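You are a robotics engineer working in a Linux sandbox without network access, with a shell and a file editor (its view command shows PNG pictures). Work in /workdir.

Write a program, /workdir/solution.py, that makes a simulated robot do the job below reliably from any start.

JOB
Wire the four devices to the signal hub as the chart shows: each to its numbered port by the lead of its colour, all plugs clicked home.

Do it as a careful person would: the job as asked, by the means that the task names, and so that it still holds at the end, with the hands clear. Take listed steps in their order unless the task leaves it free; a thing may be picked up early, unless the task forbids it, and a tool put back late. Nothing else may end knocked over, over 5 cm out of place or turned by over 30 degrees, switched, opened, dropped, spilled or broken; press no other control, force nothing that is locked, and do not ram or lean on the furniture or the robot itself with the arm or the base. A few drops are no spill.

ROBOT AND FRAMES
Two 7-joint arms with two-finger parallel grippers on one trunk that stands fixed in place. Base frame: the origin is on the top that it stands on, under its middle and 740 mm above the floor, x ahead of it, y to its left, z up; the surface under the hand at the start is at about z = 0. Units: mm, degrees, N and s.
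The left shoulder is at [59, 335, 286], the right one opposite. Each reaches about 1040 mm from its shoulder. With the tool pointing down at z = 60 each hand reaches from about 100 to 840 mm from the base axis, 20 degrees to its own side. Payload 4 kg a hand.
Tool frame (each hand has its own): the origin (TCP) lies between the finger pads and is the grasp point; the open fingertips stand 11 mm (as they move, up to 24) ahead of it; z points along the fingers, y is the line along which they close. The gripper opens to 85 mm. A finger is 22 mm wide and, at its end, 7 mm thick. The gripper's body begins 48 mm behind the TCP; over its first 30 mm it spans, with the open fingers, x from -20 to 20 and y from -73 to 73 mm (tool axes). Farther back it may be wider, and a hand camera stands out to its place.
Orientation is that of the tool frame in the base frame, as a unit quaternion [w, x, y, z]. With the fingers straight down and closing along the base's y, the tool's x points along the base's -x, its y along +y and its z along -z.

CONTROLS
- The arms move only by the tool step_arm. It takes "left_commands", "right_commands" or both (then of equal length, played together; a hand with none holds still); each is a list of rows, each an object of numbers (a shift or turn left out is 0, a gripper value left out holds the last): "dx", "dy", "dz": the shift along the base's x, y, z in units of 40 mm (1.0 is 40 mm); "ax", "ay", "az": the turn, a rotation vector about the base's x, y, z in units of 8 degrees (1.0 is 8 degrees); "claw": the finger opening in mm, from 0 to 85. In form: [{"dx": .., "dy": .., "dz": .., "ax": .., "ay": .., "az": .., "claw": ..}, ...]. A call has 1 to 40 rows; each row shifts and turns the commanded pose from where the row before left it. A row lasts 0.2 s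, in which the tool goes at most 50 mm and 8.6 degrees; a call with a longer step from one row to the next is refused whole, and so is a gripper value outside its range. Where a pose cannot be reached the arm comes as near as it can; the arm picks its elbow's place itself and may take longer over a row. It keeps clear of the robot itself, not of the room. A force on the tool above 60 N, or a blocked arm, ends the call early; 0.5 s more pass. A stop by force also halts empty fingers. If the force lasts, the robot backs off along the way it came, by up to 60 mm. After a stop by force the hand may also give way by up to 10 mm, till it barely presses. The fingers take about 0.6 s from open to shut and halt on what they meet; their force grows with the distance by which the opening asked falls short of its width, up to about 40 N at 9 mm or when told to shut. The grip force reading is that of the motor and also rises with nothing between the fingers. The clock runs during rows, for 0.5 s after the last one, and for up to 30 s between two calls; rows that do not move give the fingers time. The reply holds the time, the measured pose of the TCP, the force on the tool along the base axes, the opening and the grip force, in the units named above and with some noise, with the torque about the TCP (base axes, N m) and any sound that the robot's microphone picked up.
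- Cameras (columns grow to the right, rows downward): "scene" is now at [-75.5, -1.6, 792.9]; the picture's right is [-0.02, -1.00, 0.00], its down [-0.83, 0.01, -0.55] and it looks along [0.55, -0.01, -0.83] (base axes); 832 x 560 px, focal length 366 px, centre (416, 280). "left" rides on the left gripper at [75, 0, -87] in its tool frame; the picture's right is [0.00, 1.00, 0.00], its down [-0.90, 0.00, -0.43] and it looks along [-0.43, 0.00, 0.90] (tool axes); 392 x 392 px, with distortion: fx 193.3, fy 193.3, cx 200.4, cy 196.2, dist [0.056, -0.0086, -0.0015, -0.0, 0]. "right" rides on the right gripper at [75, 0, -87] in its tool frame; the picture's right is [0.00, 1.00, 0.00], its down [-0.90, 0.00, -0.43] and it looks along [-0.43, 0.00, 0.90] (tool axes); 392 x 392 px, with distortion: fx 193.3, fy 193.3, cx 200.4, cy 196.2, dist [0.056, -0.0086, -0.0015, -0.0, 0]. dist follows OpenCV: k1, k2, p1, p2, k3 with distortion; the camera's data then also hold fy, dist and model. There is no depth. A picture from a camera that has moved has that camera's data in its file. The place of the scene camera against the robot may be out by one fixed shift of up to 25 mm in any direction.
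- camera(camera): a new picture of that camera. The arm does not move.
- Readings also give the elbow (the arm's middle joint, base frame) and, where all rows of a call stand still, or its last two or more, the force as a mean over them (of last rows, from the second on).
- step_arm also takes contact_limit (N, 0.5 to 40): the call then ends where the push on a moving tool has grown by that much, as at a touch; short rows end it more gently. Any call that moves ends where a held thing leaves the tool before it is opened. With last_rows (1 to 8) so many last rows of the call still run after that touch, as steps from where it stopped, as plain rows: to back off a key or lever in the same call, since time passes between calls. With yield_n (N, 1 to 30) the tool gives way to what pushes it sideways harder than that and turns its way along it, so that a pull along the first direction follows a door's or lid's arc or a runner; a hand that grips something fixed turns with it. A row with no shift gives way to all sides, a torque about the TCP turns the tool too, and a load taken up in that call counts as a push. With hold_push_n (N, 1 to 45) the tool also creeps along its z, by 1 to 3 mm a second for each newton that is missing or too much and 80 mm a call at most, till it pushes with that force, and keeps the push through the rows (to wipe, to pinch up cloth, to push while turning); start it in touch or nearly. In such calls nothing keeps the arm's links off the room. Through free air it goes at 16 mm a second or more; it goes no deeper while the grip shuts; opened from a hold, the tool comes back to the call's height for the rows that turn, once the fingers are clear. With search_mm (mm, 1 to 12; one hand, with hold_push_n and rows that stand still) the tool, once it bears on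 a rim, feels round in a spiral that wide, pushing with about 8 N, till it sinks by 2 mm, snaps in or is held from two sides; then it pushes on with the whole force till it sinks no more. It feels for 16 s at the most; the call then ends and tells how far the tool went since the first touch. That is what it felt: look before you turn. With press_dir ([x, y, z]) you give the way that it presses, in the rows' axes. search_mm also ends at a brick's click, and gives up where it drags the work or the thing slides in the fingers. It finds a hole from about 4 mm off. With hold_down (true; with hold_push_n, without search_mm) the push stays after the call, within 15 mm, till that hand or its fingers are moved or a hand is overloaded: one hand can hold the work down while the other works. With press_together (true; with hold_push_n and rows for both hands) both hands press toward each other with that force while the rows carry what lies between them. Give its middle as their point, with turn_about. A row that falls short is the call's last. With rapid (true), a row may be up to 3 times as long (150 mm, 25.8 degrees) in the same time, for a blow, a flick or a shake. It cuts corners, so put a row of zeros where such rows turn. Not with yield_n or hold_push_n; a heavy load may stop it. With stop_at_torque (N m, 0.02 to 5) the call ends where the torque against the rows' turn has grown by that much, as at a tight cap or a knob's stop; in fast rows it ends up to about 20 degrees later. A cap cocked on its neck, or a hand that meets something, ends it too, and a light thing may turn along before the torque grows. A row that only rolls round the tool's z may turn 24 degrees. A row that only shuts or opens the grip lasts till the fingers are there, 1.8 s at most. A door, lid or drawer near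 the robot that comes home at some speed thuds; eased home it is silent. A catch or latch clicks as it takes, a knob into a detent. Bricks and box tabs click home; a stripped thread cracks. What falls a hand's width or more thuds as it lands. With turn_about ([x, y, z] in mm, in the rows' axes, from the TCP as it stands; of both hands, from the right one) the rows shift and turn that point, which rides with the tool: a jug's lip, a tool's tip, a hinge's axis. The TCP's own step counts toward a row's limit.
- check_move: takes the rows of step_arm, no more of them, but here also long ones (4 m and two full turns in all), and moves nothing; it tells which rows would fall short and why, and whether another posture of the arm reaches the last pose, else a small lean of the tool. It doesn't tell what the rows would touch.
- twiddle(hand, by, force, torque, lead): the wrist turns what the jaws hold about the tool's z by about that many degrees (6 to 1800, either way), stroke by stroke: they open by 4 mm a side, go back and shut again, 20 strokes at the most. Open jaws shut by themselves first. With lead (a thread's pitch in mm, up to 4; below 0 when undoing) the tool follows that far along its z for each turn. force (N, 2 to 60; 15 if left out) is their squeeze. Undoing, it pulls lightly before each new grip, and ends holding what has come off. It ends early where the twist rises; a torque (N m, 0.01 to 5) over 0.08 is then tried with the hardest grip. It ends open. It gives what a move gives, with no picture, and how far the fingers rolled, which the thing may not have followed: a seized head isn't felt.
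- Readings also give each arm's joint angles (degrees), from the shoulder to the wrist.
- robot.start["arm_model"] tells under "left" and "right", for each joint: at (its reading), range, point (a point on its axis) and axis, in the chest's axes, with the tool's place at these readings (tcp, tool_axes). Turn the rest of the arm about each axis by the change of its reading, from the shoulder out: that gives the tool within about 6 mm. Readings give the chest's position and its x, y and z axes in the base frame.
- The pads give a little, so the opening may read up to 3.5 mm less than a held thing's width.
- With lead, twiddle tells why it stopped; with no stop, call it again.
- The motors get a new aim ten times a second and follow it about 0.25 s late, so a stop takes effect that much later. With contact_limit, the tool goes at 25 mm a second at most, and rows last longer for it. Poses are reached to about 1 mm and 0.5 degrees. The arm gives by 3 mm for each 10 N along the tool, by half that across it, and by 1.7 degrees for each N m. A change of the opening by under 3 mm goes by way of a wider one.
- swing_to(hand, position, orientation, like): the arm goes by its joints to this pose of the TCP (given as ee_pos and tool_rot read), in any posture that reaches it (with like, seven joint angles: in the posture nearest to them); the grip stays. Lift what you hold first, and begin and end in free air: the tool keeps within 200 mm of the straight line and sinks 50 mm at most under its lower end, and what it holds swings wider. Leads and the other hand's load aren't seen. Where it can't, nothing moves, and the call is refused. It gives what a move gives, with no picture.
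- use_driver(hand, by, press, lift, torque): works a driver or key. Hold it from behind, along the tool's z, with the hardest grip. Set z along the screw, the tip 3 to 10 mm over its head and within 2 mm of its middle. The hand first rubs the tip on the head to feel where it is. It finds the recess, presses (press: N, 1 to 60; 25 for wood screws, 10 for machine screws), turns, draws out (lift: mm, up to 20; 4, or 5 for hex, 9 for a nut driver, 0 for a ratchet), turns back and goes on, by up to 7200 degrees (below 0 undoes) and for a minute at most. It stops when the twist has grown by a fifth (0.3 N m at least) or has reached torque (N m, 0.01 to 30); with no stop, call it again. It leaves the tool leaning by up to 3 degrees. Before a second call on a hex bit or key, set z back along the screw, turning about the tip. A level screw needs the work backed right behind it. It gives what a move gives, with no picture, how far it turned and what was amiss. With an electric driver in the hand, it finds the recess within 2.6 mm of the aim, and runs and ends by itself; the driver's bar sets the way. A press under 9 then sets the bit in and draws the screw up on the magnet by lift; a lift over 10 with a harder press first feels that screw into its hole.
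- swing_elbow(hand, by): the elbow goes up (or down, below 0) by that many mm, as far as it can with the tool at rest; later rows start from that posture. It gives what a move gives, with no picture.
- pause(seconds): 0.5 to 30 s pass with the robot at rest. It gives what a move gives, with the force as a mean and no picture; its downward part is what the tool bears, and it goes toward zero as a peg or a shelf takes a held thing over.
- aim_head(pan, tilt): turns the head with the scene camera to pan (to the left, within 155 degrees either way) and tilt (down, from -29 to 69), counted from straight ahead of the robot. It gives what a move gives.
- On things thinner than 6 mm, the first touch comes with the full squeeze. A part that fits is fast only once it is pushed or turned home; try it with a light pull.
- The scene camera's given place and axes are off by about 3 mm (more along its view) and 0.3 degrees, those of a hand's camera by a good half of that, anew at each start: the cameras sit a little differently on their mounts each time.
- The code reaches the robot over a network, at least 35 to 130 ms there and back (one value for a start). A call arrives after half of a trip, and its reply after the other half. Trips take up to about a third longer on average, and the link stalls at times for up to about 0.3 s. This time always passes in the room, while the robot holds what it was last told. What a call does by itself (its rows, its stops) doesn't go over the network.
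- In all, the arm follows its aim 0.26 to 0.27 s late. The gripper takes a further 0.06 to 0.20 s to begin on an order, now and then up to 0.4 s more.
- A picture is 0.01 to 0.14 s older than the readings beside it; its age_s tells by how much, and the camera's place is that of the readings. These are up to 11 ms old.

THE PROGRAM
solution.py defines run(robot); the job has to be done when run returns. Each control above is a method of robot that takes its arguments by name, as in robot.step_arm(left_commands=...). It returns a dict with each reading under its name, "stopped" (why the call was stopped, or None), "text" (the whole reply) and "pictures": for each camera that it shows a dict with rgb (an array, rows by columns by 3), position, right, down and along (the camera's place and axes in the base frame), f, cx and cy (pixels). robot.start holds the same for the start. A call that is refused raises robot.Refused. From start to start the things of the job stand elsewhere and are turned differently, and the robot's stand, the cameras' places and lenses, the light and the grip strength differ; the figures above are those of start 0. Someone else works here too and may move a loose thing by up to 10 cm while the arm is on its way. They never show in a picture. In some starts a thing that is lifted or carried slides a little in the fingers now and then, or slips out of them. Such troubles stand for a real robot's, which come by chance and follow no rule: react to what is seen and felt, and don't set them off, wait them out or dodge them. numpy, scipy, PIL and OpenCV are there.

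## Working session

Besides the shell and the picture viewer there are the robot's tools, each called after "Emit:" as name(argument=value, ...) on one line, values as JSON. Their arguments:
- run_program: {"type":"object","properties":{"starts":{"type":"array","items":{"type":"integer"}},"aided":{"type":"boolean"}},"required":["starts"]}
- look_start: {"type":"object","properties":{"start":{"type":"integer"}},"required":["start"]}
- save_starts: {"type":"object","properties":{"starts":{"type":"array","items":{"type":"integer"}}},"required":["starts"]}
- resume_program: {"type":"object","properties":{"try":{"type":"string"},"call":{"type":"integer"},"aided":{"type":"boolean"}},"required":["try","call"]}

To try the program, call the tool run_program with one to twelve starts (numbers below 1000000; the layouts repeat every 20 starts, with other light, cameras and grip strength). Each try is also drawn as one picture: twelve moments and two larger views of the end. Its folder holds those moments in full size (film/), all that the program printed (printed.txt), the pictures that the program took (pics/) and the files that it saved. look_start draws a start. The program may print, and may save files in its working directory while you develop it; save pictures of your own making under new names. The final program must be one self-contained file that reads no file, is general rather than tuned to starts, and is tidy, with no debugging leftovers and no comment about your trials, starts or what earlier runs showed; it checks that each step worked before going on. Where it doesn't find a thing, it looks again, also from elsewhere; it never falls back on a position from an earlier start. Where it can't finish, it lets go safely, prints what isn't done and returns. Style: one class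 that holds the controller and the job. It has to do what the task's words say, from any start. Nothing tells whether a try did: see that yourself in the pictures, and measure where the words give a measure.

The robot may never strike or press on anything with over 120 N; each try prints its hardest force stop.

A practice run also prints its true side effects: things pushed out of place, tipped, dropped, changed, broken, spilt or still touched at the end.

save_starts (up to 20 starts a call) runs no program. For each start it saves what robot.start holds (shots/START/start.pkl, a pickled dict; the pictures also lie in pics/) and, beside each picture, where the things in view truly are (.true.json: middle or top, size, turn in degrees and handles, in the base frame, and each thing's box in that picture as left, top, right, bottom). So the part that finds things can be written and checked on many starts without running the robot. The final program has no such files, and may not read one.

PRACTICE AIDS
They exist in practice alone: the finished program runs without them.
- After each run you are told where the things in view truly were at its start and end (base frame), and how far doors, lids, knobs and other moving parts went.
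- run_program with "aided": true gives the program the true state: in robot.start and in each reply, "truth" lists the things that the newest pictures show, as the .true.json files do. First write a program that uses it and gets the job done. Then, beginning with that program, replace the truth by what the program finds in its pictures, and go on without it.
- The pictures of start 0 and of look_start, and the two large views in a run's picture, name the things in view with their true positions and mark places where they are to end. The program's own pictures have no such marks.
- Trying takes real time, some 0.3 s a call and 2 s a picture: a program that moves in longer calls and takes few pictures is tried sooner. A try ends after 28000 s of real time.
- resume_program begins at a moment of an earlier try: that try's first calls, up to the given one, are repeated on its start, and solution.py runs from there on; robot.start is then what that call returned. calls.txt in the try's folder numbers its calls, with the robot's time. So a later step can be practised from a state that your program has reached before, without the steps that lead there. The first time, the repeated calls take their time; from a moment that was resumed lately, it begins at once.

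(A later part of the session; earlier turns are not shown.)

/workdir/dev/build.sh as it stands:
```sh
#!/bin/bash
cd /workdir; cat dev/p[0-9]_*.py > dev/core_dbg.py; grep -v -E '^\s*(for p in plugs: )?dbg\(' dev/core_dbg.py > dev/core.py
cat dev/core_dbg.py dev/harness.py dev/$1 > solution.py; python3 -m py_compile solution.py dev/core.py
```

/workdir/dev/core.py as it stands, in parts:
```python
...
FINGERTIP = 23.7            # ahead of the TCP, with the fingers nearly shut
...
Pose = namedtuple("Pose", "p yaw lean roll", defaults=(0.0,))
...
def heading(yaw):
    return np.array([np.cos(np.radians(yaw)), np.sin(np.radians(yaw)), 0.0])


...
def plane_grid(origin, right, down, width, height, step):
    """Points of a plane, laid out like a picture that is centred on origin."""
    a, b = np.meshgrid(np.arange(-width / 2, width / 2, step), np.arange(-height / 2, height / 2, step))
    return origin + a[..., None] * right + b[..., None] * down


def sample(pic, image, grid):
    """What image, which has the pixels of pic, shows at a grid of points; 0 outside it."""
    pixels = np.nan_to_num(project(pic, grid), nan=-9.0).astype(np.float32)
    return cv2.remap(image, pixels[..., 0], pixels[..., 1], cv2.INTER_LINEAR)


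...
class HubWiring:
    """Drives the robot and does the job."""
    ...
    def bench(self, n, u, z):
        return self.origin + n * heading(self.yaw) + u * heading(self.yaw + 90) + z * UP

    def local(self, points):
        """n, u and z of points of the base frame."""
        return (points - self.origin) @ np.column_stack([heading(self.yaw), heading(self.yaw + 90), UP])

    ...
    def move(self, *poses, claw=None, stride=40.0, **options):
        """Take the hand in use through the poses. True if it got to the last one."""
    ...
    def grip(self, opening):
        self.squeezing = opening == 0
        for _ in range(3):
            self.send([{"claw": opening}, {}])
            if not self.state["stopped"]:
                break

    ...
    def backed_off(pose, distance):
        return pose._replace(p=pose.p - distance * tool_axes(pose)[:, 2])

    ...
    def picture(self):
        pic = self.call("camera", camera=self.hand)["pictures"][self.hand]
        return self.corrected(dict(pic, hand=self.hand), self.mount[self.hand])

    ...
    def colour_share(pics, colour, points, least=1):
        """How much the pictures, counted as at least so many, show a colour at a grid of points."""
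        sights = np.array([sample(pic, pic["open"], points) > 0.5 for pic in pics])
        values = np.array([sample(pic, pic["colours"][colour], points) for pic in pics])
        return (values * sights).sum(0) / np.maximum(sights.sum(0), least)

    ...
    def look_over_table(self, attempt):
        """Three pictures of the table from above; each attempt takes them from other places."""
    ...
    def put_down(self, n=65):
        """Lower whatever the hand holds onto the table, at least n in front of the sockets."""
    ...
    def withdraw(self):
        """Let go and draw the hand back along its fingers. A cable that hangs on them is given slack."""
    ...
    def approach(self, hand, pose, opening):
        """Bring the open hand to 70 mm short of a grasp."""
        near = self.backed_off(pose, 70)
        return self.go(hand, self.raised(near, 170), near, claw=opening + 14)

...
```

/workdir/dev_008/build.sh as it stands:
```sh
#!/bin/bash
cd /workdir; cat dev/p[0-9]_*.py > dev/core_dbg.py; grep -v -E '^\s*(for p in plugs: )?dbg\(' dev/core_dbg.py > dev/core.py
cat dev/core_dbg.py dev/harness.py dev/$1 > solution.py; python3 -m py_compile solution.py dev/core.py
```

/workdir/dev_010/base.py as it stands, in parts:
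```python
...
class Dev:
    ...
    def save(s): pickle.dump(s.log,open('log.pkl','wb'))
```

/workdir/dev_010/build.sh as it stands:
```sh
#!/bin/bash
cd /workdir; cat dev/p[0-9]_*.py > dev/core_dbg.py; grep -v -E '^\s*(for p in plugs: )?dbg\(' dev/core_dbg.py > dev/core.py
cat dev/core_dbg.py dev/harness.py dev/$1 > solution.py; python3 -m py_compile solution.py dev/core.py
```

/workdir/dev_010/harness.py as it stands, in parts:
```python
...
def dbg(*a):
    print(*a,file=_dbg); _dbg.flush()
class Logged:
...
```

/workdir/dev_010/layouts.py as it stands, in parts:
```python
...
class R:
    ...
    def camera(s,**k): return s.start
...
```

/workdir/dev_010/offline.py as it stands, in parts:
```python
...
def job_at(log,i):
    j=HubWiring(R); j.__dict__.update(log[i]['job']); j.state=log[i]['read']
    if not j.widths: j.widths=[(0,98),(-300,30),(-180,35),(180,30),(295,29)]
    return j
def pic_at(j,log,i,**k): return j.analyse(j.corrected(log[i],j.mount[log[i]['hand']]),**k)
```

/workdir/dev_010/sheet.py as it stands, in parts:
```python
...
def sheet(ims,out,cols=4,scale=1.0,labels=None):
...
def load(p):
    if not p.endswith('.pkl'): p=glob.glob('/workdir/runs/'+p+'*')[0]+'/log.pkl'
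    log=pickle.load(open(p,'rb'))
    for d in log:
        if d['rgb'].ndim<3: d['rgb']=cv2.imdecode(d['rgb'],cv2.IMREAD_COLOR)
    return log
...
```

```bash
cd /workdir; ls runs | tail -30; ls runs/014_start20408; cat dev/brief.sh dev/odd.sh dev/sheet.py dev/crop.py dev/offline.py; cat /tmp/e8.py
```

```text
011_start10
011_start14
011_start16
011_start18
011_start6
012_start10115
012_start1100
012_start11217
012_start12319
012_start2303
012_start3404
012_start4507
012_start5608
012_start6709
012_start7811
012_start8912
012_start9013
013_start4507
014_start20007
014_start20112
014_start20209
014_start20311
014_start20408
014_start20517
014_start20614
014_start20702
014_start20805
014_start20916
014_start21018
014_start21106
calls.txt
dbg.txt
film
film.png
log.pkl
pics
printed.txt
solution.py
#!/bin/bash
# brief.sh RUN : one line per pick
grep -E "^(PICK|MISS|PRESS|DRAG|gone|refit|arrival|held|touch|search|rock|end depth|real|Traceback)|^   socket|thud|pop" /workdir/runs/$1/dbg.txt | sed -E 's/np.float64//g; s/^held .* edge/edge/; s/ truth .*//; s/^refit ([0-9.]+) \[[^]]*\] (-?[0-9]+) .* (-?[0-9.]+) *\]$/m\1 pitch \2\/\3/; s/^  (#[0-9]+) .*(thud|pop).*/!!\2 \1/; s/^   socket ([0-9]) [a-z]+/s\1/; s/^(PRESS [a-z]+ [0-9]) .*/\1/; s/ depth//; s/ +/ /g' | tr '\n' '|' | sed -E 's/\|(PICK|PRESS|DRAG|real)/\n\1/g; s/(True|False|MISS)\|(s[0-9])/\1\n\2/g'; echo
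#!/bin/bash
# odd.sh RUNPREFIX : only the unusual picks
for d in /workdir/runs/$1*; do r=$(basename $d); echo "== $r $(grep ^real $d/dbg.txt)"; ./brief.sh $r | grep -E "MISS|PRESS|DRAG|gone|search|rock|!!|False|Trace|edge -?[3-9]|edge None|arrival [3-9]|^s[0-9]|pitch -?[1-9]|touch [0-5]\." ; grep -E "CONTACT" $d/dbg.txt | grep -v -E "nudge/(plug_in|push_home|put_down)" | cut -c1-150; done
import sys,pickle,cv2,numpy as np,glob
def sheet(ims,out,cols=4,scale=1.0,labels=None):
    h=max(i.shape[0] for i in ims); w=max(i.shape[1] for i in ims)
    L=[]
    for k,im in enumerate(ims):
        c=np.zeros((h,w,3),np.uint8); c[:im.shape[0],:im.shape[1]]=im
        if scale!=1: c=cv2.resize(c,None,fx=scale,fy=scale,interpolation=cv2.INTER_CUBIC if scale>1 else cv2.INTER_AREA)
        cv2.putText(c,str(k if labels is None else labels[k]),(4,16),0,0.5,(255,0,255),1); L.append(c)
    while len(L)%cols: L.append(np.zeros_like(L[0]))
    cv2.imwrite(out,np.vstack([np.hstack(L[i:i+cols]) for i in range(0,len(L),cols)])[:,:,::-1])
def load(p):
    if not p.endswith('.pkl'): p=glob.glob('/workdir/runs/'+p+'*')[0]+'/log.pkl'
    log=pickle.load(open(p,'rb'))
    for d in log:
        if d['rgb'].ndim<3: d['rgb']=cv2.imdecode(d['rgb'],cv2.IMREAD_COLOR)
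    return log
if __name__=='__main__':
    log=load(sys.argv[1])
    idx=eval(sys.argv[2],{"log":log}); sc=float(sys.argv[3]); cols=int(sys.argv[4])
    sheet([log[i]['rgb'] for i in idx],'/workdir/v/s.png',cols,sc,[f"{i} {log[i].get('tag','')[:30]}" for i in idx])
import sys; sys.path.insert(0,'/workdir/dev')
from sheet import *
run=sys.argv[1]; log=load(run); idx=eval(sys.argv[2],{'log':log}); cols=int(sys.argv[3]) if len(sys.argv)>3 else 4
sheet([log[i]['rgb'][40:270,70:330] if log[i]['tag'].startswith(('look_again','unsh','check_hold')) else cv2.resize(log[i]['rgb'][:260],(260,172),interpolation=cv2.INTER_AREA) for i in idx],'/workdir/v/s.png',cols,1500/cols/260,[f"{i} {log[i].get('tag','')[:10]}" for i in idx])
import sys,time; sys.path.insert(0,'/workdir/dev')
import core_dbg as C
from core_dbg import *
from sheet import *
np.set_printoptions(precision=1,suppress=True,linewidth=200)
C.dbg=print
def vs_truth(pl,T):
    c=[t for t in T or [] if t['name']==pl.colour+' plug']
    if not c: return None
    t=min(c,key=lambda t:np.linalg.norm(pl.p+7.5*pl.axis-t['centre']))
    e=pl.p+7.5*pl.axis-t['centre']; s=np.cross(UP,pl.axis)
    return np.array([e@pl.axis,e@s,e[2],(bearing(pl.axis)-t.get('yaw',0))%180-90,90-t.get('tilt',0)])
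C.vs_truth=vs_truth
class R: start=None
def job_at(log,i):
    j=HubWiring(R); j.__dict__.update(log[i]['job']); j.state=log[i]['read']
    if not j.widths: j.widths=[(0,98),(-300,30),(-180,35),(180,30),(295,29)]
    return j
def pic_at(j,log,i,**k): return j.analyse(j.corrected(log[i],j.mount[log[i]['hand']]),**k)
import sys,re; sys.path.insert(0,'/workdir/dev')
from offline import *
def show(run,idx,misses=0):
    log=load(run); j=job_at(log,idx[-1]); j.hand=log[idx[-1]]['hand']; j.shifts=Counter()
    t=time.time(); pics=[pic_at(j,log,i) for i in idx]; pl=j.loose_plugs(pics); t1=time.time(); j.misses=pl*misses; pk=j.next_step(pl,pics)
    if isinstance(pk,Drag): print(run,idx,'DRAG',pk.colour,np.round(j.local(pk.pose.p)),np.round(j.local(j.origin+pk.shift)),round(pk.cost,1),'t',round(time.time()-t1,1)); return
    print(run,idx,'PICK',pk and (pk.plug.colour,np.round(j.local(pk.plug.p)),round(wrap(bearing(pk.plug.axis)-j.yaw)),'to',pk.socket,np.round(j.local(pk.goal.p)),round(wrap(bearing(pk.goal.axis)-j.yaw)),round(pk.cost,1),pk.hand,round(wrap(pk.pose.yaw-j.yaw)),pk.pose[2:],pk.opening),'t',round(t1-t,1),round(time.time()-t1,1))
if __name__=='__main__':
  for run,i,m in (('010_start18',31,0),('010_start18',35,0),('010_start18',57,1),('010_start16',26,0),('010_start16',35,0),('010_start16',39,0),('010_start16',43,1),('010_start16',84,1),('010_start16',84,2)): show(run,[i,i+1,i+2],m)
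```

```bash
cd /workdir; grep -n -E "PICK|DRAG|MISS|  plug |cable gap|\[pic|snag|PRESS" runs/014_start20408/dbg.txt | head -150 | cut -c1-170
```

```text
6:  [pic 0] #6 spot_row 
8:  [pic 1] #8 find_hub 
10:  [pic 2] #10 survey 
12:  [pic 3] #12 survey 
14:  [pic 4] #14 survey 
16:  [pic 5] #16 survey 
20:  [pic 6] #20 survey 
22:  [pic 7] #22 survey 
24:  [pic 8] #24 survey 
26:  [pic 9] #26 survey 
28:  [pic 10] #28 read_chart 
41:  [pic 11] #30 look_over_table 
43:  [pic 12] #32 look_over_table 
45:  [pic 13] #34 look_over_table 
46:  plug red [ 35. 158.   8.] -106 0 0.87 None
47:  plug red [ 76. 147.   8.] -105 0 0.86 None
48:  plug yellow [187.  -5.   8.] 76 0 0.83 None
49:  plug yellow [147.   5.   8.] 75 0 0.82 None
50:  plug green [ 104. -168.    8.] 72 0 0.87 None
51:  plug green [  65. -154.    8.] 72 0 0.87 None
52:  plug blue [214. 157.   8.] -87 0 0.9 None
53:  plug blue [172. 155.   8.] -88 0 0.9 None
62:PICK green [  65. -154.    8.] to 7 [  22. -300.   45.] 4.4 right 20 -7 32.5
64:  [pic 14] #36 look_again/handle 
72:  [pic 15] #41 check_hold/handle 
83:  [pic 16] #49 look_over_table 
85:  [pic 17] #51 look_over_table 
87:  [pic 18] #53 look_over_table 
88:  plug red [ 75. 147.   8.] -105 0 0.87 None
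89:  plug red [ 35. 158.   8.] -106 0 0.86 None
90:  plug yellow [187.  -5.   8.] 75 0 0.83 None
91:  plug yellow [147.   6.   8.] 75 0 0.82 None
92:  plug green [ 110. -218.    8.] 133 0 0.9 None
93:  plug blue [213. 157.   8.] -87 0 0.89 None
94:  plug blue [171. 155.   8.] -87 0 0.89 None
102:PICK green [ 110. -218.    8.] to 2 [22. 22. 45.] 3.6 right 20 7 25
104:  [pic 19] #55 look_again/handle 
113:  [pic 20] #61 check_hold/handle 
124:  [pic 21] #69 look_over_table 
126:  [pic 22] #71 look_over_table 
128:  [pic 23] #73 look_over_table 
129:  plug red [ 75. 147.   8.] -105 0 0.87 None
130:  plug red [ 35. 158.   8.] -106 0 0.87 None
131:  plug yellow [187.  -5.   8.] 76 0 0.84 None
132:  plug yellow [147.   5.   8.] 75 0 0.84 None
133:  plug blue [213. 157.   8.] -87 0 0.9 None
134:  plug blue [171. 155.   8.] -87 0 0.89 None
141:PICK yellow [147.   5.   8.] to 6 [  22. -180.   45.] 3.0 right 20 0 32
143:  [pic 24] #75 look_again/handle 
151:  [pic 25] #80 check_hold/handle 
162:  [pic 26] #88 look_over_table 
164:  [pic 27] #90 look_over_table 
166:  [pic 28] #92 look_over_table 
167:  plug red [ 75. 147.   8.] -105 0 0.87 None
168:  plug red [ 35. 158.   8.] -106 0 0.87 None
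169:  plug yellow [188. -14.   8.] 101 0 0.84 None
170:  plug blue [172. 155.   8.] -87 0 0.9 None
171:  plug blue [213. 157.   8.] -87 0 0.9 None
177:PICK yellow [188. -14.   8.] to 0 [ 22. -67.  45.] 0.0 right 20 0 32
179:  [pic 29] #94 look_again/handle 
189:  [pic 30] #101 check_hold/handle 
199:  [pic 31] #108 look_over_table 
201:  [pic 32] #110 look_over_table 
203:  [pic 33] #112 look_over_table 
204:  plug red [ 35. 158.   8.] -106 0 0.86 None
205:  plug red [ 76. 147.   8.] -105 0 0.85 None
206:  plug blue [213. 157.   8.] -87 0 0.9 None
207:  plug blue [172. 155.   8.] -87 0 0.89 None
212:PICK red [ 76. 147.   8.] to None [136. 147.   8.] 5.6 left 20 0 32
216:  [pic 34] #116 look_again/handle 
229:  [pic 35] #126 look_over_table 
231:  [pic 36] #128 look_over_table 
233:  [pic 37] #130 look_over_table 
234:  plug red [ 47. 161.   8.] -141 0 0.9 None
235:  plug red [135. 127.  12.] -131 -10 0.89 None
236:  plug blue [214. 157.   8.] -87 0 0.9 None
237:  plug blue [169. 154.   8.] -88 0 0.76 None
242:PICK red [ 47. 161.   8.] to 4 [ 22. 295.  45.] 1.1 left 20 0 32
244:  [pic 38] #132 look_again/handle 
252:  [pic 39] #137 check_hold/handle 
263:  [pic 40] #145 look_over_table 
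265:  [pic 41] #147 look_over_table 
267:  [pic 42] #149 look_over_table 
269:  plug red [137. 126.  11.] -129 -9 0.88 None
270:  plug blue [214. 157.   8.] -88 0 0.9 None
271:  plug blue [170. 154.   8.] -87 0 0.73 None
275:PICK blue [170. 154.   8.] to None [170.  59.   8.] 8.0 left 20 0 32
277:  [pic 43] #151 look_again/handle 
291:  [pic 44] #162 look_over_table 
293:  [pic 45] #164 look_over_table 
295:  [pic 46] #166 look_over_table 
296:  plug red [153.  24.   8.] -96 0 0.9 None
297:  plug blue [240. 112.   8.] -68 0 0.9 None
298:  plug blue [170.  61.   8.] -81 0 0.88 None
302:PICK red [153.  24.   8.] to 3 [22. 67. 45.] 7.3 left 20 0 40.0
304:  [pic 47] #168 look_again/handle 
312:  [pic 48] #173 check_hold/handle 
322:  [pic 49] #180 look_over_table 
324:  [pic 50] #182 look_over_table 
326:  [pic 51] #184 look_over_table 
328:  plug blue [238.  76.   8.] -39 0 0.92 None
329:  plug blue [263. 113.   8.] -40 0 0.71 None
332:PICK blue [238.  76.   8.] to 5 [ 22. 180.  46.] 4.2 left 20 0 32
334:  [pic 52] #186 look_again/handle 
342:  [pic 53] #191 check_hold/handle 
353:  [pic 54] #199 look_over_table 
355:  [pic 55] #201 look_over_table 
357:  [pic 56] #203 look_over_table 
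359:  [pic 57] #205 look_over_table 
361:  [pic 58] #207 look_over_table 
363:  [pic 59] #209 look_over_table 
365:  [pic 60] #211 look_over_table 
367:  [pic 61] #213 look_over_table 
369:  [pic 62] #215 look_over_table 
371:  [pic 63] #217 check_sockets/inspect 
373:  [pic 64] #219 check_sockets/inspect 
375:  [pic 65] #221 check_sockets/inspect 
384:DRAG blue left [168. 188.  24.] (np.int64(354), 0, 0.0) [42. 40.  0.] 19.3
389:cable gap 2.8
396:  [pic 66] #232 look_over_table 
398:  [pic 67] #234 look_over_table 
400:  [pic 68] #236 look_over_table 
402:  [pic 69] #238 look_over_table 
404:  [pic 70] #240 look_over_table 
406:  [pic 71] #242 look_over_table 
408:  [pic 72] #244 look_over_table 
410:  [pic 73] #246 look_over_table 
412:  [pic 74] #248 look_over_table 
414:  [pic 75] #250 check_sockets/inspect 
416:  [pic 76] #252 check_sockets/inspect 
418:  [pic 77] #254 check_sockets/inspect 
427:DRAG blue left [134. 193.  24.] (np.int64(6), 0, 0.0) [ 76. -40.   0.] 10.5
432:cable gap 2.3
439:  [pic 78] #265 look_over_table 
441:  [pic 79] #267 look_over_table 
443:  [pic 80] #269 look_over_table 
445:  [pic 81] #271 look_over_table 
447:  [pic 82] #273 look_over_table 
449:  [pic 83] #275 look_over_table 
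451:  [pic 84] #277 look_over_table 
453:  [pic 85] #279 look_over_table 
455:  [pic 86] #281 look_over_table 
457:  [pic 87] #283 check_sockets/inspect 
459:  [pic 88] #285 check_sockets/inspect 
461:  [pic 89] #287 check_sockets/inspect 
470:DRAG blue left [134. 195.  24.] (np.int64(6), 0, 0.0) [76. 40.  0.] 18.5
475:cable gap 2.3
482:  [pic 90] #298 look_over_table 
484:  [pic 91] #300 look_over_table 
486:  [pic 92] #302 look_over_table 
```

```bash
cd /workdir; python3 dev/sheet.py 014_start20408 "[12,13,40,41,44,45,49,50,51,52,54,55,56,60,61,62]" 1.0 4
```

```text
(no output)
```

View /workdir/v/s.png

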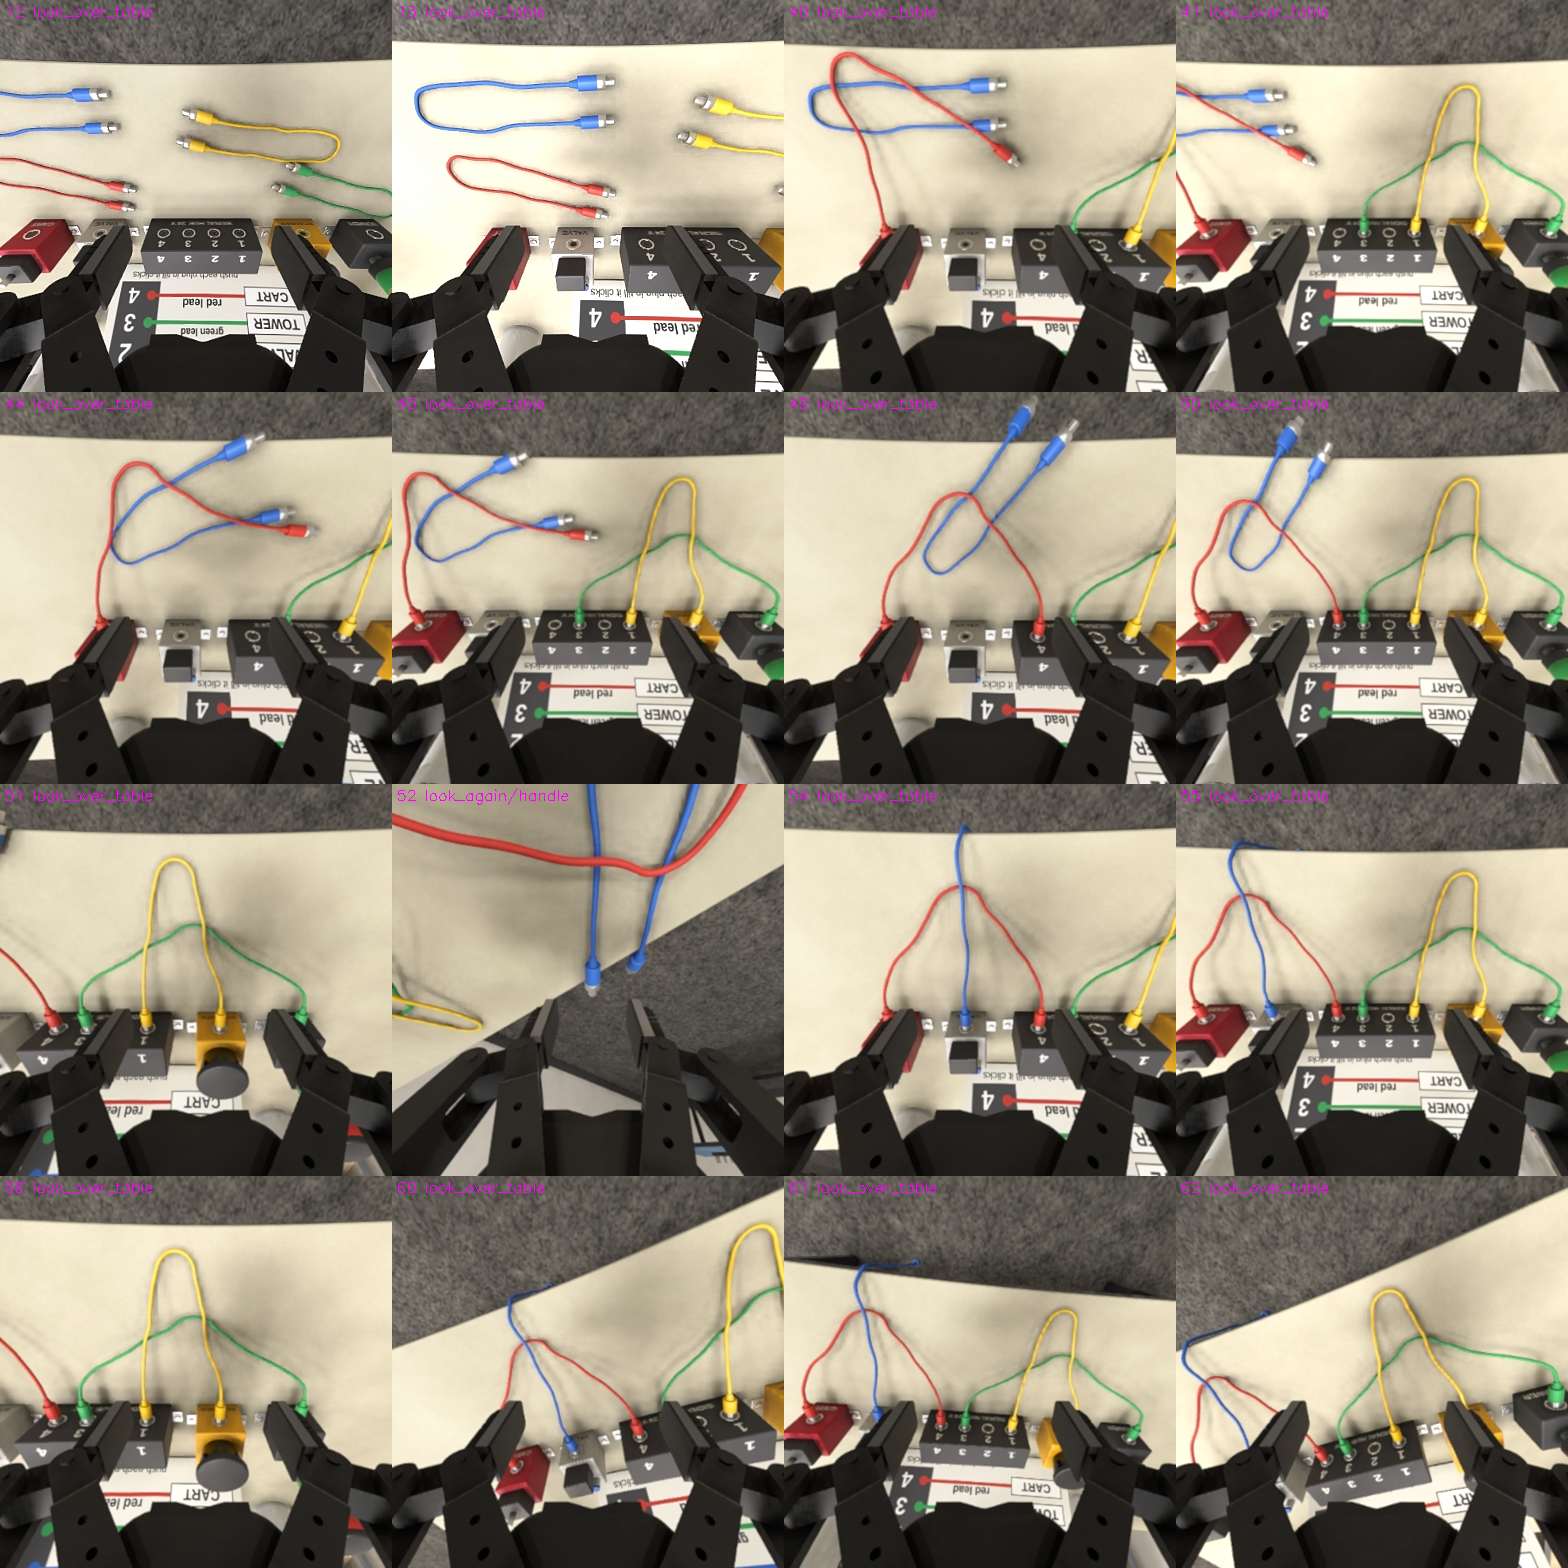

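```bash
cd /workdir; cat > /tmp/edge.py <<'E'
import sys,glob,re; sys.path.insert(0,'/workdir/dev')
from offline import *
for d in sorted(glob.glob('/workdir/runs/01[24]_*')):
    run=d.split('/')[-1]
    try: log=load(run)
    except Exception as e: continue
    idx=[i for i,l in enumerate(log) if l['tag']=='look_over_table'][:3]
    if not idx: continue
    j=job_at(log,idx[-1]); out=[]
    for i in idx:
        pic=pic_at(j,log,i); u=j.local(pic['position'])[1]
        grid=plane_grid(j.bench(300,u,0),heading(j.yaw+90),heading(j.yaw),160,300,1.0)
        v=np.median(sample(pic,pic['balanced'],grid).mean(2),1)
        k=np.argmax(v<0.65); out.append(150+k)
    ns=[float(m.group(1)) for m in re.finditer(r'^  plug \w+ \[ *(-?[\d.]+)',open(d+'/dbg.txt').read(),re.M)]
    print(run,int(run.split('start')[1])%20,round(j.yaw),np.round(j.origin),'edge',out,'first max n',max(ns[:8]),'max n',max(ns))
E
python3 /tmp/edge.py
```

```text
012_start10115 15 0 [ 401. -100.    0.] edge [np.int64(249), np.int64(249), np.int64(249)] first max n 222.0 max n 222.0
012_start1100 0 45 [425. -70.   0.] edge [np.int64(250), np.int64(250), np.int64(249)] first max n 211.0 max n 217.0
012_start11217 17 0 [401.  50.   0.] edge [np.int64(249), np.int64(249), np.int64(249)] first max n 210.0 max n 229.0
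012_start12319 19 0 [401. 100.   0.] edge [np.int64(249), np.int64(153), np.int64(249)] first max n 198.0 max n 198.0
012_start2303 3 -45 [425.  70.   0.] edge [np.int64(249), np.int64(249), np.int64(248)] first max n 207.0 max n 217.0
012_start3404 4 45 [354.   0.   0.] edge [np.int64(249), np.int64(153), np.int64(249)] first max n 195.0 max n 196.0
012_start4507 7 0 [401.   0.   0.] edge [np.int64(250), np.int64(249), np.int64(249)] first max n 201.0 max n 211.0
012_start5608 8 0 [401.   0.   0.] edge [np.int64(249), np.int64(250), np.int64(249)] first max n 214.0 max n 236.0
012_start6709 9 0 [ 401. -100.    0.] edge [np.int64(249), np.int64(249), np.int64(249)] first max n 208.0 max n 213.0
012_start7811 11 0 [401.   0.   0.] edge [np.int64(170), np.int64(248), np.int64(249)] first max n 181.0 max n 183.0
012_start9013 13 45 [354.   1.   0.] edge [np.int64(248), np.int64(249), np.int64(248)] first max n 192.0 max n 232.0
014_start20007 7 0 [401.  -0.   0.] edge [np.int64(249), np.int64(250), np.int64(249)] first max n 201.0 max n 223.0
014_start20112 12 45 [354.   0.   0.] edge [np.int64(250), np.int64(249), np.int64(170)] first max n 209.0 max n 229.0
014_start20209 9 0 [ 401. -100.    0.] edge [np.int64(249), np.int64(250), np.int64(249)] first max n 208.0 max n 219.0
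014_start20311 11 0 [401.  -0.   0.] edge [np.int64(249), np.int64(249), np.int64(249)] first max n 182.0 max n 185.0
014_start20408 8 0 [400.  -0.   0.] edge [np.int64(249), np.int64(249), np.int64(249)] first max n 214.0 max n 263.0
014_start20517 17 0 [401.  50.   0.] edge [np.int64(249), np.int64(249), np.int64(249)] first max n 210.0 max n 229.0
014_start20614 14 -45 [425.  70.   0.] edge [np.int64(249), np.int64(249), np.int64(249)] first max n 197.0 max n 246.0
014_start20702 2 -45 [425.  70.   0.] edge [np.int64(248), np.int64(249), np.int64(248)] first max n 222.0 max n 222.0
014_start20805 5 45 [354.   1.   0.] edge [np.int64(249), np.int64(249), np.int64(249)] first max n 214.0 max n 214.0
014_start20916 16 0 [401.  -0.   0.] edge [np.int64(250), np.int64(250), np.int64(150)] first max n 191.0 max n 191.0
014_start21018 18 45 [425. -70.   0.] edge [np.int64(249), np.int64(250), np.int64(249)] first max n 201.0 max n 202.0
014_start21106 6 0 [401.   0.   0.] edge [np.int64(158), np.int64(250), np.int64(250)] first max n 211.0 max n 247.0
```

```bash
cd /workdir; cp -r dev dev_014; cat > /tmp/e9.py <<'E'
import sys,re; sys.path.insert(0,'/workdir/dev')
from offline import *
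log=load('014_start20408'); j=job_at(log,56)
pics=[pic_at(j,log,i) for i in range(54,63)]
# 3D trace of blue cable
for P,name in ((pics[:3],'3'),(pics,'9')):
  print(name)
  for n in range(60,300,15):
    best=(0,)
    for z in range(-40,60,3):
        pts=np.array([[j.bench(n,u,z) for u in range(100,300)]])
        s=j.colour_share(P,'blue',pts,2)[0]; s=ndimage.gaussian_filter1d(s,1.0)
        best=max(best,(round(float(s.max()),2),100+int(s.argmax()),z))
    print(n,best,end='; ')
  print()
print([np.round(j.local(p['position'])) for p in pics])
print([t for t in log[56]['truth'] or []])
E
python3 /tmp/e9.py; sed -n 345,356p runs/014_start20408/dbg.txt | cut -c1-200; cat dev/ed.py
```

```text
3
60 (0.96, 181, 44); 75 (0.92, 179, 41); 90 (0.93, 176, 38); 105 (0.95, 175, 32); 120 (0.93, 175, 26); 135 (0.93, 176, 26); 150 (0.94, 178, 23); 165 (0.96, 179, 20); 180 (0.96, 179, 17); 195 (0.94, 179, 17); 210 (0.95, 181, 17); 225 (0.96, 183, 17); 240 (0.98, 180, 11); 255 (1.0, 181, -34); 270 (0.0, 100, 59); 285 (0.0, 100, 59); 
9
60 (0.92, 180, 47); 75 (0.92, 179, 41); 90 (0.89, 177, 35); 105 (0.92, 175, 32); 120 (0.92, 174, 29); 135 (0.94, 176, 26); 150 (0.93, 178, 23); 165 (0.94, 179, 20); 180 (0.94, 179, 17); 195 (0.93, 179, 17); 210 (0.94, 181, 17); 225 (0.95, 183, 17); 240 (0.97, 180, 11); 255 (1.0, 175, -4); 270 (0.17, 102, -4); 285 (0.0, 100, 59); 
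[array([211., 150., 276.]), array([244.,  -1., 307.]), array([ 211., -151.,  275.]), array([ 109., -208.,  287.]), array([235.,  60., 279.]), array([156., 251., 275.]), array([254.,  57., 276.]), array([294.,   9., 307.]), array([ 256., -121.,  276.])]
[]
  #193 t444 step_ l settle/plug_in/handle p[48, 180, 65] q[-7, 54, -43, 90, 27, 68, -42] F[0.1, 0.4, -0.2] g15.9  
  #194 t446 step_ l nudge/plug_in/handle p[32, 180, 65] q[-7, 52, -43, 93, 26, 66, -44] F[0.0, -0.7, -1.1] g15.9  stopped in row 7 (left hand): CONTACT li
touch depth 10.4
  #195 t448 step_ l nudge/push_home/plug_in/handle p[26, 180, 66] q[-7, 50, -42, 96, 26, 63, -45] F[0.5, -0.5, -0.8] g15.9 snap stopped in row 6 (left hand): CONTACT li
end depth 15.5 True
  #196 t449 step_ l grip/withdraw p[26, 180, 66] q[-7, 50, -42, 96, 26, 62, -45] F[-0.1, 0.2, 0.3] g28.4  
  #197 t454 step_ l withdraw p[44, 180, 170] q[-9, 43, -46, 87, 21, 78, -41] F[-0.4, 0.9, 0.1] g28.4  
  #198 t456 step_ l go/look_over_table p[133, 151, 193] q[-4, 42, -45, 79, 28, 74, -42] F[0.0, -0.2, 0.5] g85.1  
  [pic 54] #199 look_over_table 
  #200 t458 step_ l go/look_over_table p[160, -1, 228] q[18, 54, -42, 45, 28, 94, -47] F[0.2, 1.2, 0.2] g85.1  
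  [pic 55] #201 look_over_table 
  #202 t460 step_ l go/look_over_table p[133, -150, 192] q[38, 65, -36, 23, 30, 98, -52] F[0.0, -0.2, 0.9] g85.1  
def edit(p,*pairs):
    p='/workdir/dev/'+p; s=open(p).read()
    for a,b in pairs:
        assert a in s,(p,a)
        s=s.replace(a,b)
    open(p,'w').write(s)
def block(p,a,b,new):
    p='/workdir/dev/'+p; s=open(p).read(); i=s.index(a); k=s.index(b,i) if b else len(s)
    open(p,'w').write(s[:i]+new+s[k:])
```

```bash
cd /workdir; cat > dev/t4.py <<'E'
def run(robot):
    r=Logged(robot); j=HubWiring(r); r.job=j
    log=pickle.load(open('/workdir/runs/014_start20408/log.pkl','rb'))
    j.__dict__.update(log[56]['job']); j.squeezing=False
    def scene():
        r.camera(camera='scene')
    try:
        pose=j.backed_off(Pose(j.bench(228,183,2.25),j.yaw,0),FINGERTIP-2.25)
        j.approach('left',pose,24)
        j.move(j.backed_off(pose,25),claw=24)
        j.move(j.backed_off(pose,-4),stride=4,contact_limit=3)
        j.grip(0); j.picture(); scene()
        for n,u,z,t in ((200,183,110,0),(120,200,170,-20),(110,240,150,-90),(110,250,80,-90)):
            j.move(Pose(j.bench(n,u,z),j.yaw+t,0),contact_limit=6); j.picture(); scene()
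        j.put_down(); j.picture(); scene(); j.withdraw(); j.look_over_table(0)
    except Exception: dbg(traceback.format_exc()); print(traceback.format_exc()[-400:])
    finally: r.save()
E
dev/build.sh t4.py
```

```text
(no output)
```

Emit:
resume_program(try="014_start20408", call=203)

```text
start 20408: the program ran to its end; ended at 505 s after 29 calls; force stops 0; side effects: none; picture: runs/015_start20408/film.png
truly, at the start (base frame, mm): yellow lead middle [548.0, -118.0, 3.0]; yellow plug middle [549.0, 13.0, 8.0], turned 166.0 degrees; yellow plug middle [590.0, 2.0, 8.0], turned 166.0 degrees; green lead middle [448.0, -276.0, 3.0]; green plug middle [468.0, -148.0, 8.0], turned -20.0 degrees; green plug middle [508.0, -161.0, 8.0], turned -19.0 degrees; blue lead middle [587.0, 276.0, 3.0]; blue plug middle [573.0, 148.0, 8.0], turned 3.0 degrees; blue plug middle [615.0, 150.0, 8.0], turned 2.0 degrees; red lead middle [486.0, 268.0, 3.0]; red plug middle [434.0, 150.0, 8.0], turned 166.0 degrees; red plug middle [474.0, 140.0, 8.0], turned -15.0 degrees; wiring chart middle [168.0, -17.0, 133.0], turned 89.0 degrees
truly, at the end (base frame, mm): yellow lead middle [536.0, -121.0, 21.0]; yellow plug middle [415.0, -180.0, 46.0], turned -107.0 degrees; yellow plug middle [415.0, -68.0, 46.0], turned 103.0 degrees; green lead middle [503.0, -138.0, 26.0]; green plug middle [415.0, -300.0, 45.0], turned -92.0 degrees; green plug middle [415.0, 22.0, 45.0], turned 92.0 degrees; blue lead middle [592.0, 197.0, 2.0]; blue plug middle [675.0, 199.0, -152.0], turned 44.0 degrees; red lead middle [527.0, 182.0, 25.0]; red plug middle [415.0, 68.0, 46.0], turned 84.0 degrees; wiring chart middle [168.0, -17.0, 133.0], turned 89.0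 degrees
```

```bash
cd /workdir; cut -c1-170 runs/015_start20408/dbg.txt; python3 - <<'E'
import sys; sys.path.insert(0,'/workdir/dev')
from sheet import *
log=load('015_start20408')
ims=[l['rgb'] if l['cam']!='scene' else cv2.resize(l['rgb'][20:300,200:480],(392,392),interpolation=cv2.INTER_CUBIC) for l in log]
sheet(ims,'/workdir/v/s.png',4,1.0)
E
```

```text
  #1 t463 step_ l go/approach p[228, 183, 94] q[-4, 55, -39, 71, 35, 66, -37] F[0.6, 0.5, 0.5] g38.7  
  #2 t464 step_ l  p[228, 183, 48] q[-4, 59, -38, 73, 37, 61, -38] F[0.0, -1.1, -0.2] g24.4  
  #3 t467 step_ l  p[228, 182, 24] q[-3, 60, -37, 73, 38, 58, -39] F[-1.0, 0.1, 0.3] g24.4  stopped in row 9 (left hand): CONTACT li
  #4 t468 step_ l grip p[228, 182, 24] q[-3, 60, -37, 73, 38, 58, -39] F[0.5, 0.5, 0.8] g2.9  
  [pic 0] #5  
  [pic 1] #6 scene 
  #7 t473 step_ l  p[199, 182, 109] q[-5, 51, -39, 77, 33, 64, -39] F[0.3, -0.5, -0.1] g2.9  
  [pic 2] #8  
  [pic 3] #9 scene 
  #10 t478 step_ l  p[122, 201, 170] q[-14, 40, -49, 90, 32, 64, -23] F[-0.2, 0.1, 0.7] g2.9  
  [pic 4] #11  
  [pic 5] #12 scene 
  #13 t481 step_ l  p[110, 240, 150] q[-26, 48, -66, 96, 47, 68, 38] F[-0.1, 0.3, -0.3] g2.9  
  [pic 6] #14  
  [pic 7] #15 scene 
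  #16 t485 step_ l  p[108, 250, 81] q[-25, 53, -61, 101, 54, 60, 34] F[-0.3, -0.2, 0.6] g2.9  
  [pic 8] #17  
  [pic 9] #18 scene 
  #19 t489 step_ l nudge/put_down p[110, 250, 28] q[-23, 58, -56, 103, 60, 55, 30] F[0.4, -0.7, 1.1] g2.9  stopped in row 15 (left hand): CONTACT l
  [pic 10] #20  
  [pic 11] #21 scene 
  #22 t491 step_ l grip/withdraw p[110, 250, 28] q[-23, 58, -56, 103, 60, 55, 30] F[0.8, 0.1, 0.7] g27.5  
  #23 t497 step_ l withdraw p[110, 250, 170] q[-28, 46, -67, 95, 45, 70, 40] F[-0.4, 0.0, -0.4] g28.0  
  #24 t501 step_ l go/look_over_table p[132, 149, 191] q[-4, 41, -43, 80, 27, 72, -42] F[-0.1, -0.3, 0.8] g85.3  
  [pic 12] #25 look_over_table 
  #26 t503 step_ l go/look_over_table p[161, 1, 228] q[19, 54, -41, 44, 27, 95, -46] F[-0.1, -0.3, -0.6] g85.3  
  [pic 13] #27 look_over_table 
  #28 t505 step_ l go/look_over_table p[132, -150, 192] q[38, 64, -35, 24, 29, 97, -53] F[-0.1, -0.4, -0.7] g85.3  
  [pic 14] #29 look_over_table 
real 97 cpu 0
```

View /workdir/v/s.png

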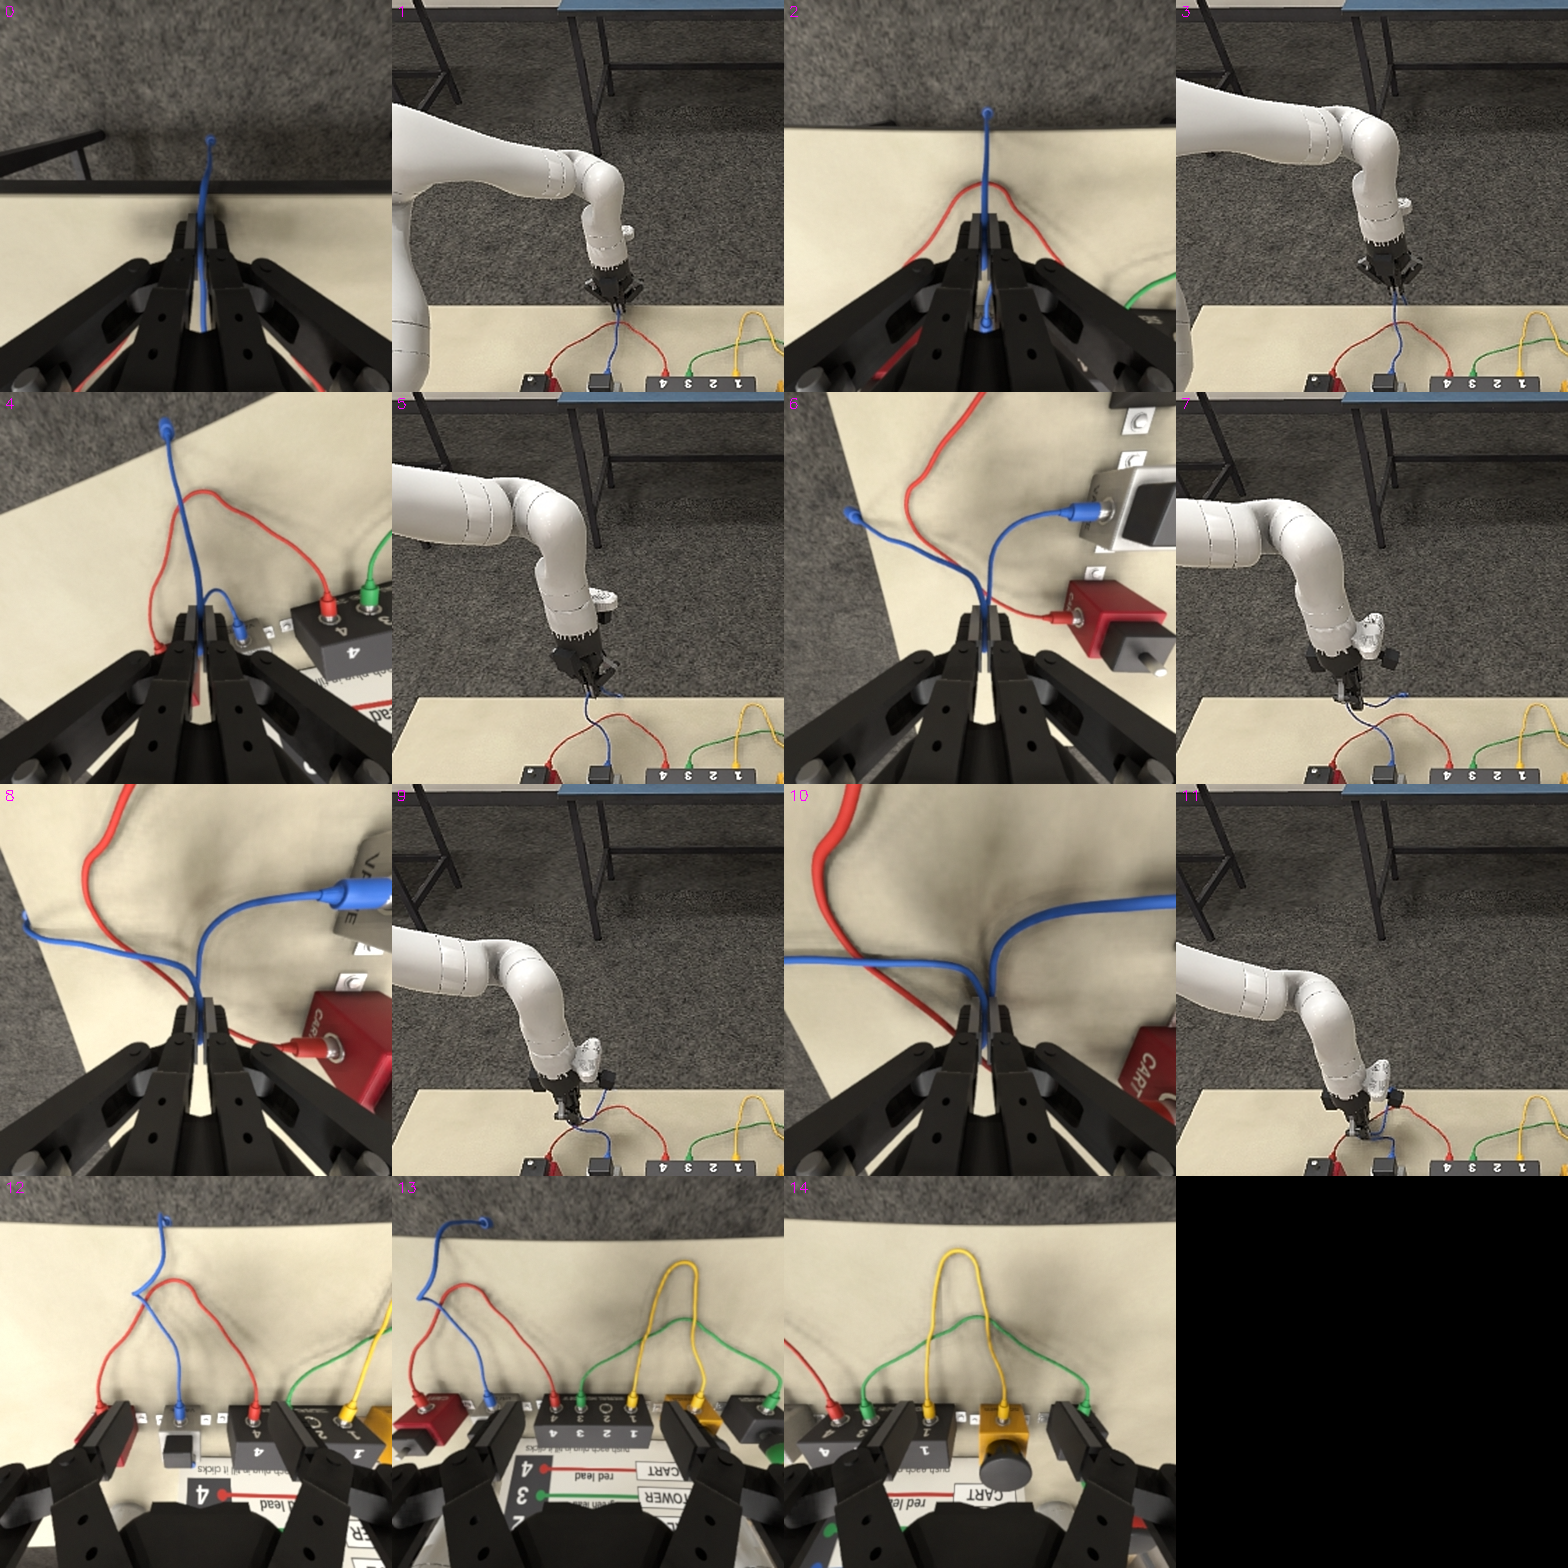

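```bash
cd /workdir; cat > dev/t4.py <<'E'
def run(robot):
    r=Logged(robot); j=HubWiring(r); r.job=j
    log=pickle.load(open('/workdir/runs/014_start20408/log.pkl','rb'))
    j.__dict__.update(log[56]['job']); j.squeezing=False
    def scene():
        r.camera(camera='scene')
    try:
        pose=Pose(j.bench(265,180,-5),j.yaw,0)
        j.approach('left',pose,30)
        j.move(j.backed_off(pose,35),claw=36)
        j.move(pose,stride=4,contact_limit=3)
        j.grip(0); j.picture(); scene()
        for n,u,z,t in ((215,180,150,0),(130,180,225,0),(140,170,215,-110),(170,150,120,-110)):
            j.move(Pose(j.bench(n,u,z),j.yaw+t,0),contact_limit=6); j.picture(); scene()
        j.put_down(); j.picture(); scene(); j.withdraw(); j.look_over_table(0)
    except Exception: dbg(traceback.format_exc()); print(traceback.format_exc()[-400:])
    finally: r.save()
E
dev/build.sh t4.py
cat > dev/mix.py <<'E'
import sys; sys.path.insert(0,'/workdir/dev')
from sheet import *
log=load(sys.argv[1]); idx=eval(sys.argv[2]) if len(sys.argv)>2 else range(len(log))
ims=[l['rgb'] if l['cam']!='scene' else cv2.resize(l['rgb'][40:320,220:500],(392,392),interpolation=cv2.INTER_CUBIC) for l in [log[i] for i in idx]]
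sheet(ims,'/workdir/v/s.png',5,0.8,list(idx))
E
```

```text
(no output)
```

Emit:
resume_program(try="014_start20408", call=203)

```text
start 20408: the program ran to its end; ended at 490 s after 29 calls; force stops 0; side effects: none; picture: runs/016_start20408/film.png
truly, at the start (base frame, mm): yellow lead middle [548.0, -118.0, 3.0]; yellow plug middle [549.0, 13.0, 8.0], turned 166.0 degrees; yellow plug middle [590.0, 2.0, 8.0], turned 166.0 degrees; green lead middle [448.0, -276.0, 3.0]; green plug middle [468.0, -148.0, 8.0], turned -20.0 degrees; green plug middle [508.0, -161.0, 8.0], turned -19.0 degrees; blue lead middle [587.0, 276.0, 3.0]; blue plug middle [573.0, 148.0, 8.0], turned 3.0 degrees; blue plug middle [615.0, 150.0, 8.0], turned 2.0 degrees; red lead middle [486.0, 268.0, 3.0]; red plug middle [434.0, 150.0, 8.0], turned 166.0 degrees; red plug middle [474.0, 140.0, 8.0], turned -15.0 degrees; wiring chart middle [168.0, -17.0, 133.0], turned 89.0 degrees
truly, at the end (base frame, mm): yellow lead middle [536.0, -121.0, 21.0]; yellow plug middle [415.0, -180.0, 46.0], turned -107.0 degrees; yellow plug middle [415.0, -68.0, 46.0], turned 103.0 degrees; green lead middle [503.0, -138.0, 26.0]; green plug middle [415.0, -300.0, 45.0], turned -92.0 degrees; green plug middle [415.0, 22.0, 45.0], turned 92.0 degrees; blue lead middle [595.0, 179.0, -28.0]; red lead middle [527.0, 182.0, 25.0]; red plug middle [415.0, 68.0, 46.0], turned 83.0 degrees; wiring chart middle [168.0, -17.0, 133.0], turned 89.0 degrees
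```

```bash
cd /workdir; grep -v pic runs/016_start20408/dbg.txt | cut -c1-150; python3 dev/mix.py 016_start20408
```

```text
  #1 t463 step_ l go/approach p[264, 181, 65] q[-2, 62, -38, 62, 36, 68, -34] F[-0.1, 0.6, -0.1] g44.6  
  #2 t464 step_ l  p[265, 179, 30] q[-2, 64, -37, 63, 37, 64, -35] F[-0.2, -0.3, -0.3] g36.4  
  #3 t467 step_ l  p[265, 180, -5] q[-1, 67, -36, 64, 38, 60, -36] F[-0.6, -0.3, 0.3] g36.4  
  #4 t468 step_ l grip p[265, 180, -5] q[-1, 67, -36, 64, 38, 60, -36] F[0.1, -0.2, -0.8] g3.3  
  #7 t471 step_ l  p[261, 181, 15] q[-2, 64, -36, 65, 37, 61, -36] F[2.4, 0.9, 0.3] g3.3  stopped in row 1 (left hand): CONTACT li
  #10 t472 step_ l  p[261, 180, 14] q[-1, 64, -36, 65, 37, 61, -36] F[3.2, 1.0, 0.3] g3.3  stopped in row 1 (left hand): CONTACT li
  #13 t473 step_ l  p[261, 181, 16] q[-2, 64, -36, 65, 37, 61, -35] F[3.1, 0.8, -0.2] g3.3  stopped in row 1 (left hand): CONTACT li
  #16 t475 step_ l  p[261, 180, 16] q[-2, 64, -35, 66, 37, 60, -34] F[1.0, -0.1, -0.2] g3.3  stopped in row 1 (left hand): CONTACT li
  #19 t477 step_ l nudge/put_down p[261, 180, 26] q[-2, 63, -36, 65, 36, 61, -34] F[0.1, -0.3, 0.1] g3.3  
  #22 t478 step_ l grip/withdraw p[261, 180, 26] q[-2, 63, -36, 65, 36, 62, -34] F[-0.3, 0.1, -0.5] g27.9  
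  #23 t485 step_ l withdraw p[260, 181, 170] q[-2, 54, -39, 57, 32, 78, -29] F[-0.4, -0.4, -1.1] g27.9  
  #24 t486 step_ l go/look_over_table p[132, 151, 193] q[-4, 41, -43, 80, 26, 72, -41] F[0.5, 0.0, 0.4] g85.2  
  #26 t488 step_ l go/look_over_table p[161, 0, 227] q[19, 54, -40, 44, 27, 95, -46] F[0.2, -0.3, -0.3] g85.2  
  #28 t490 step_ l go/look_over_table p[131, -150, 193] q[38, 64, -35, 25, 28, 96, -53] F[-1.2, -0.2, -0.3] g85.2  
real 69 cpu 0
```

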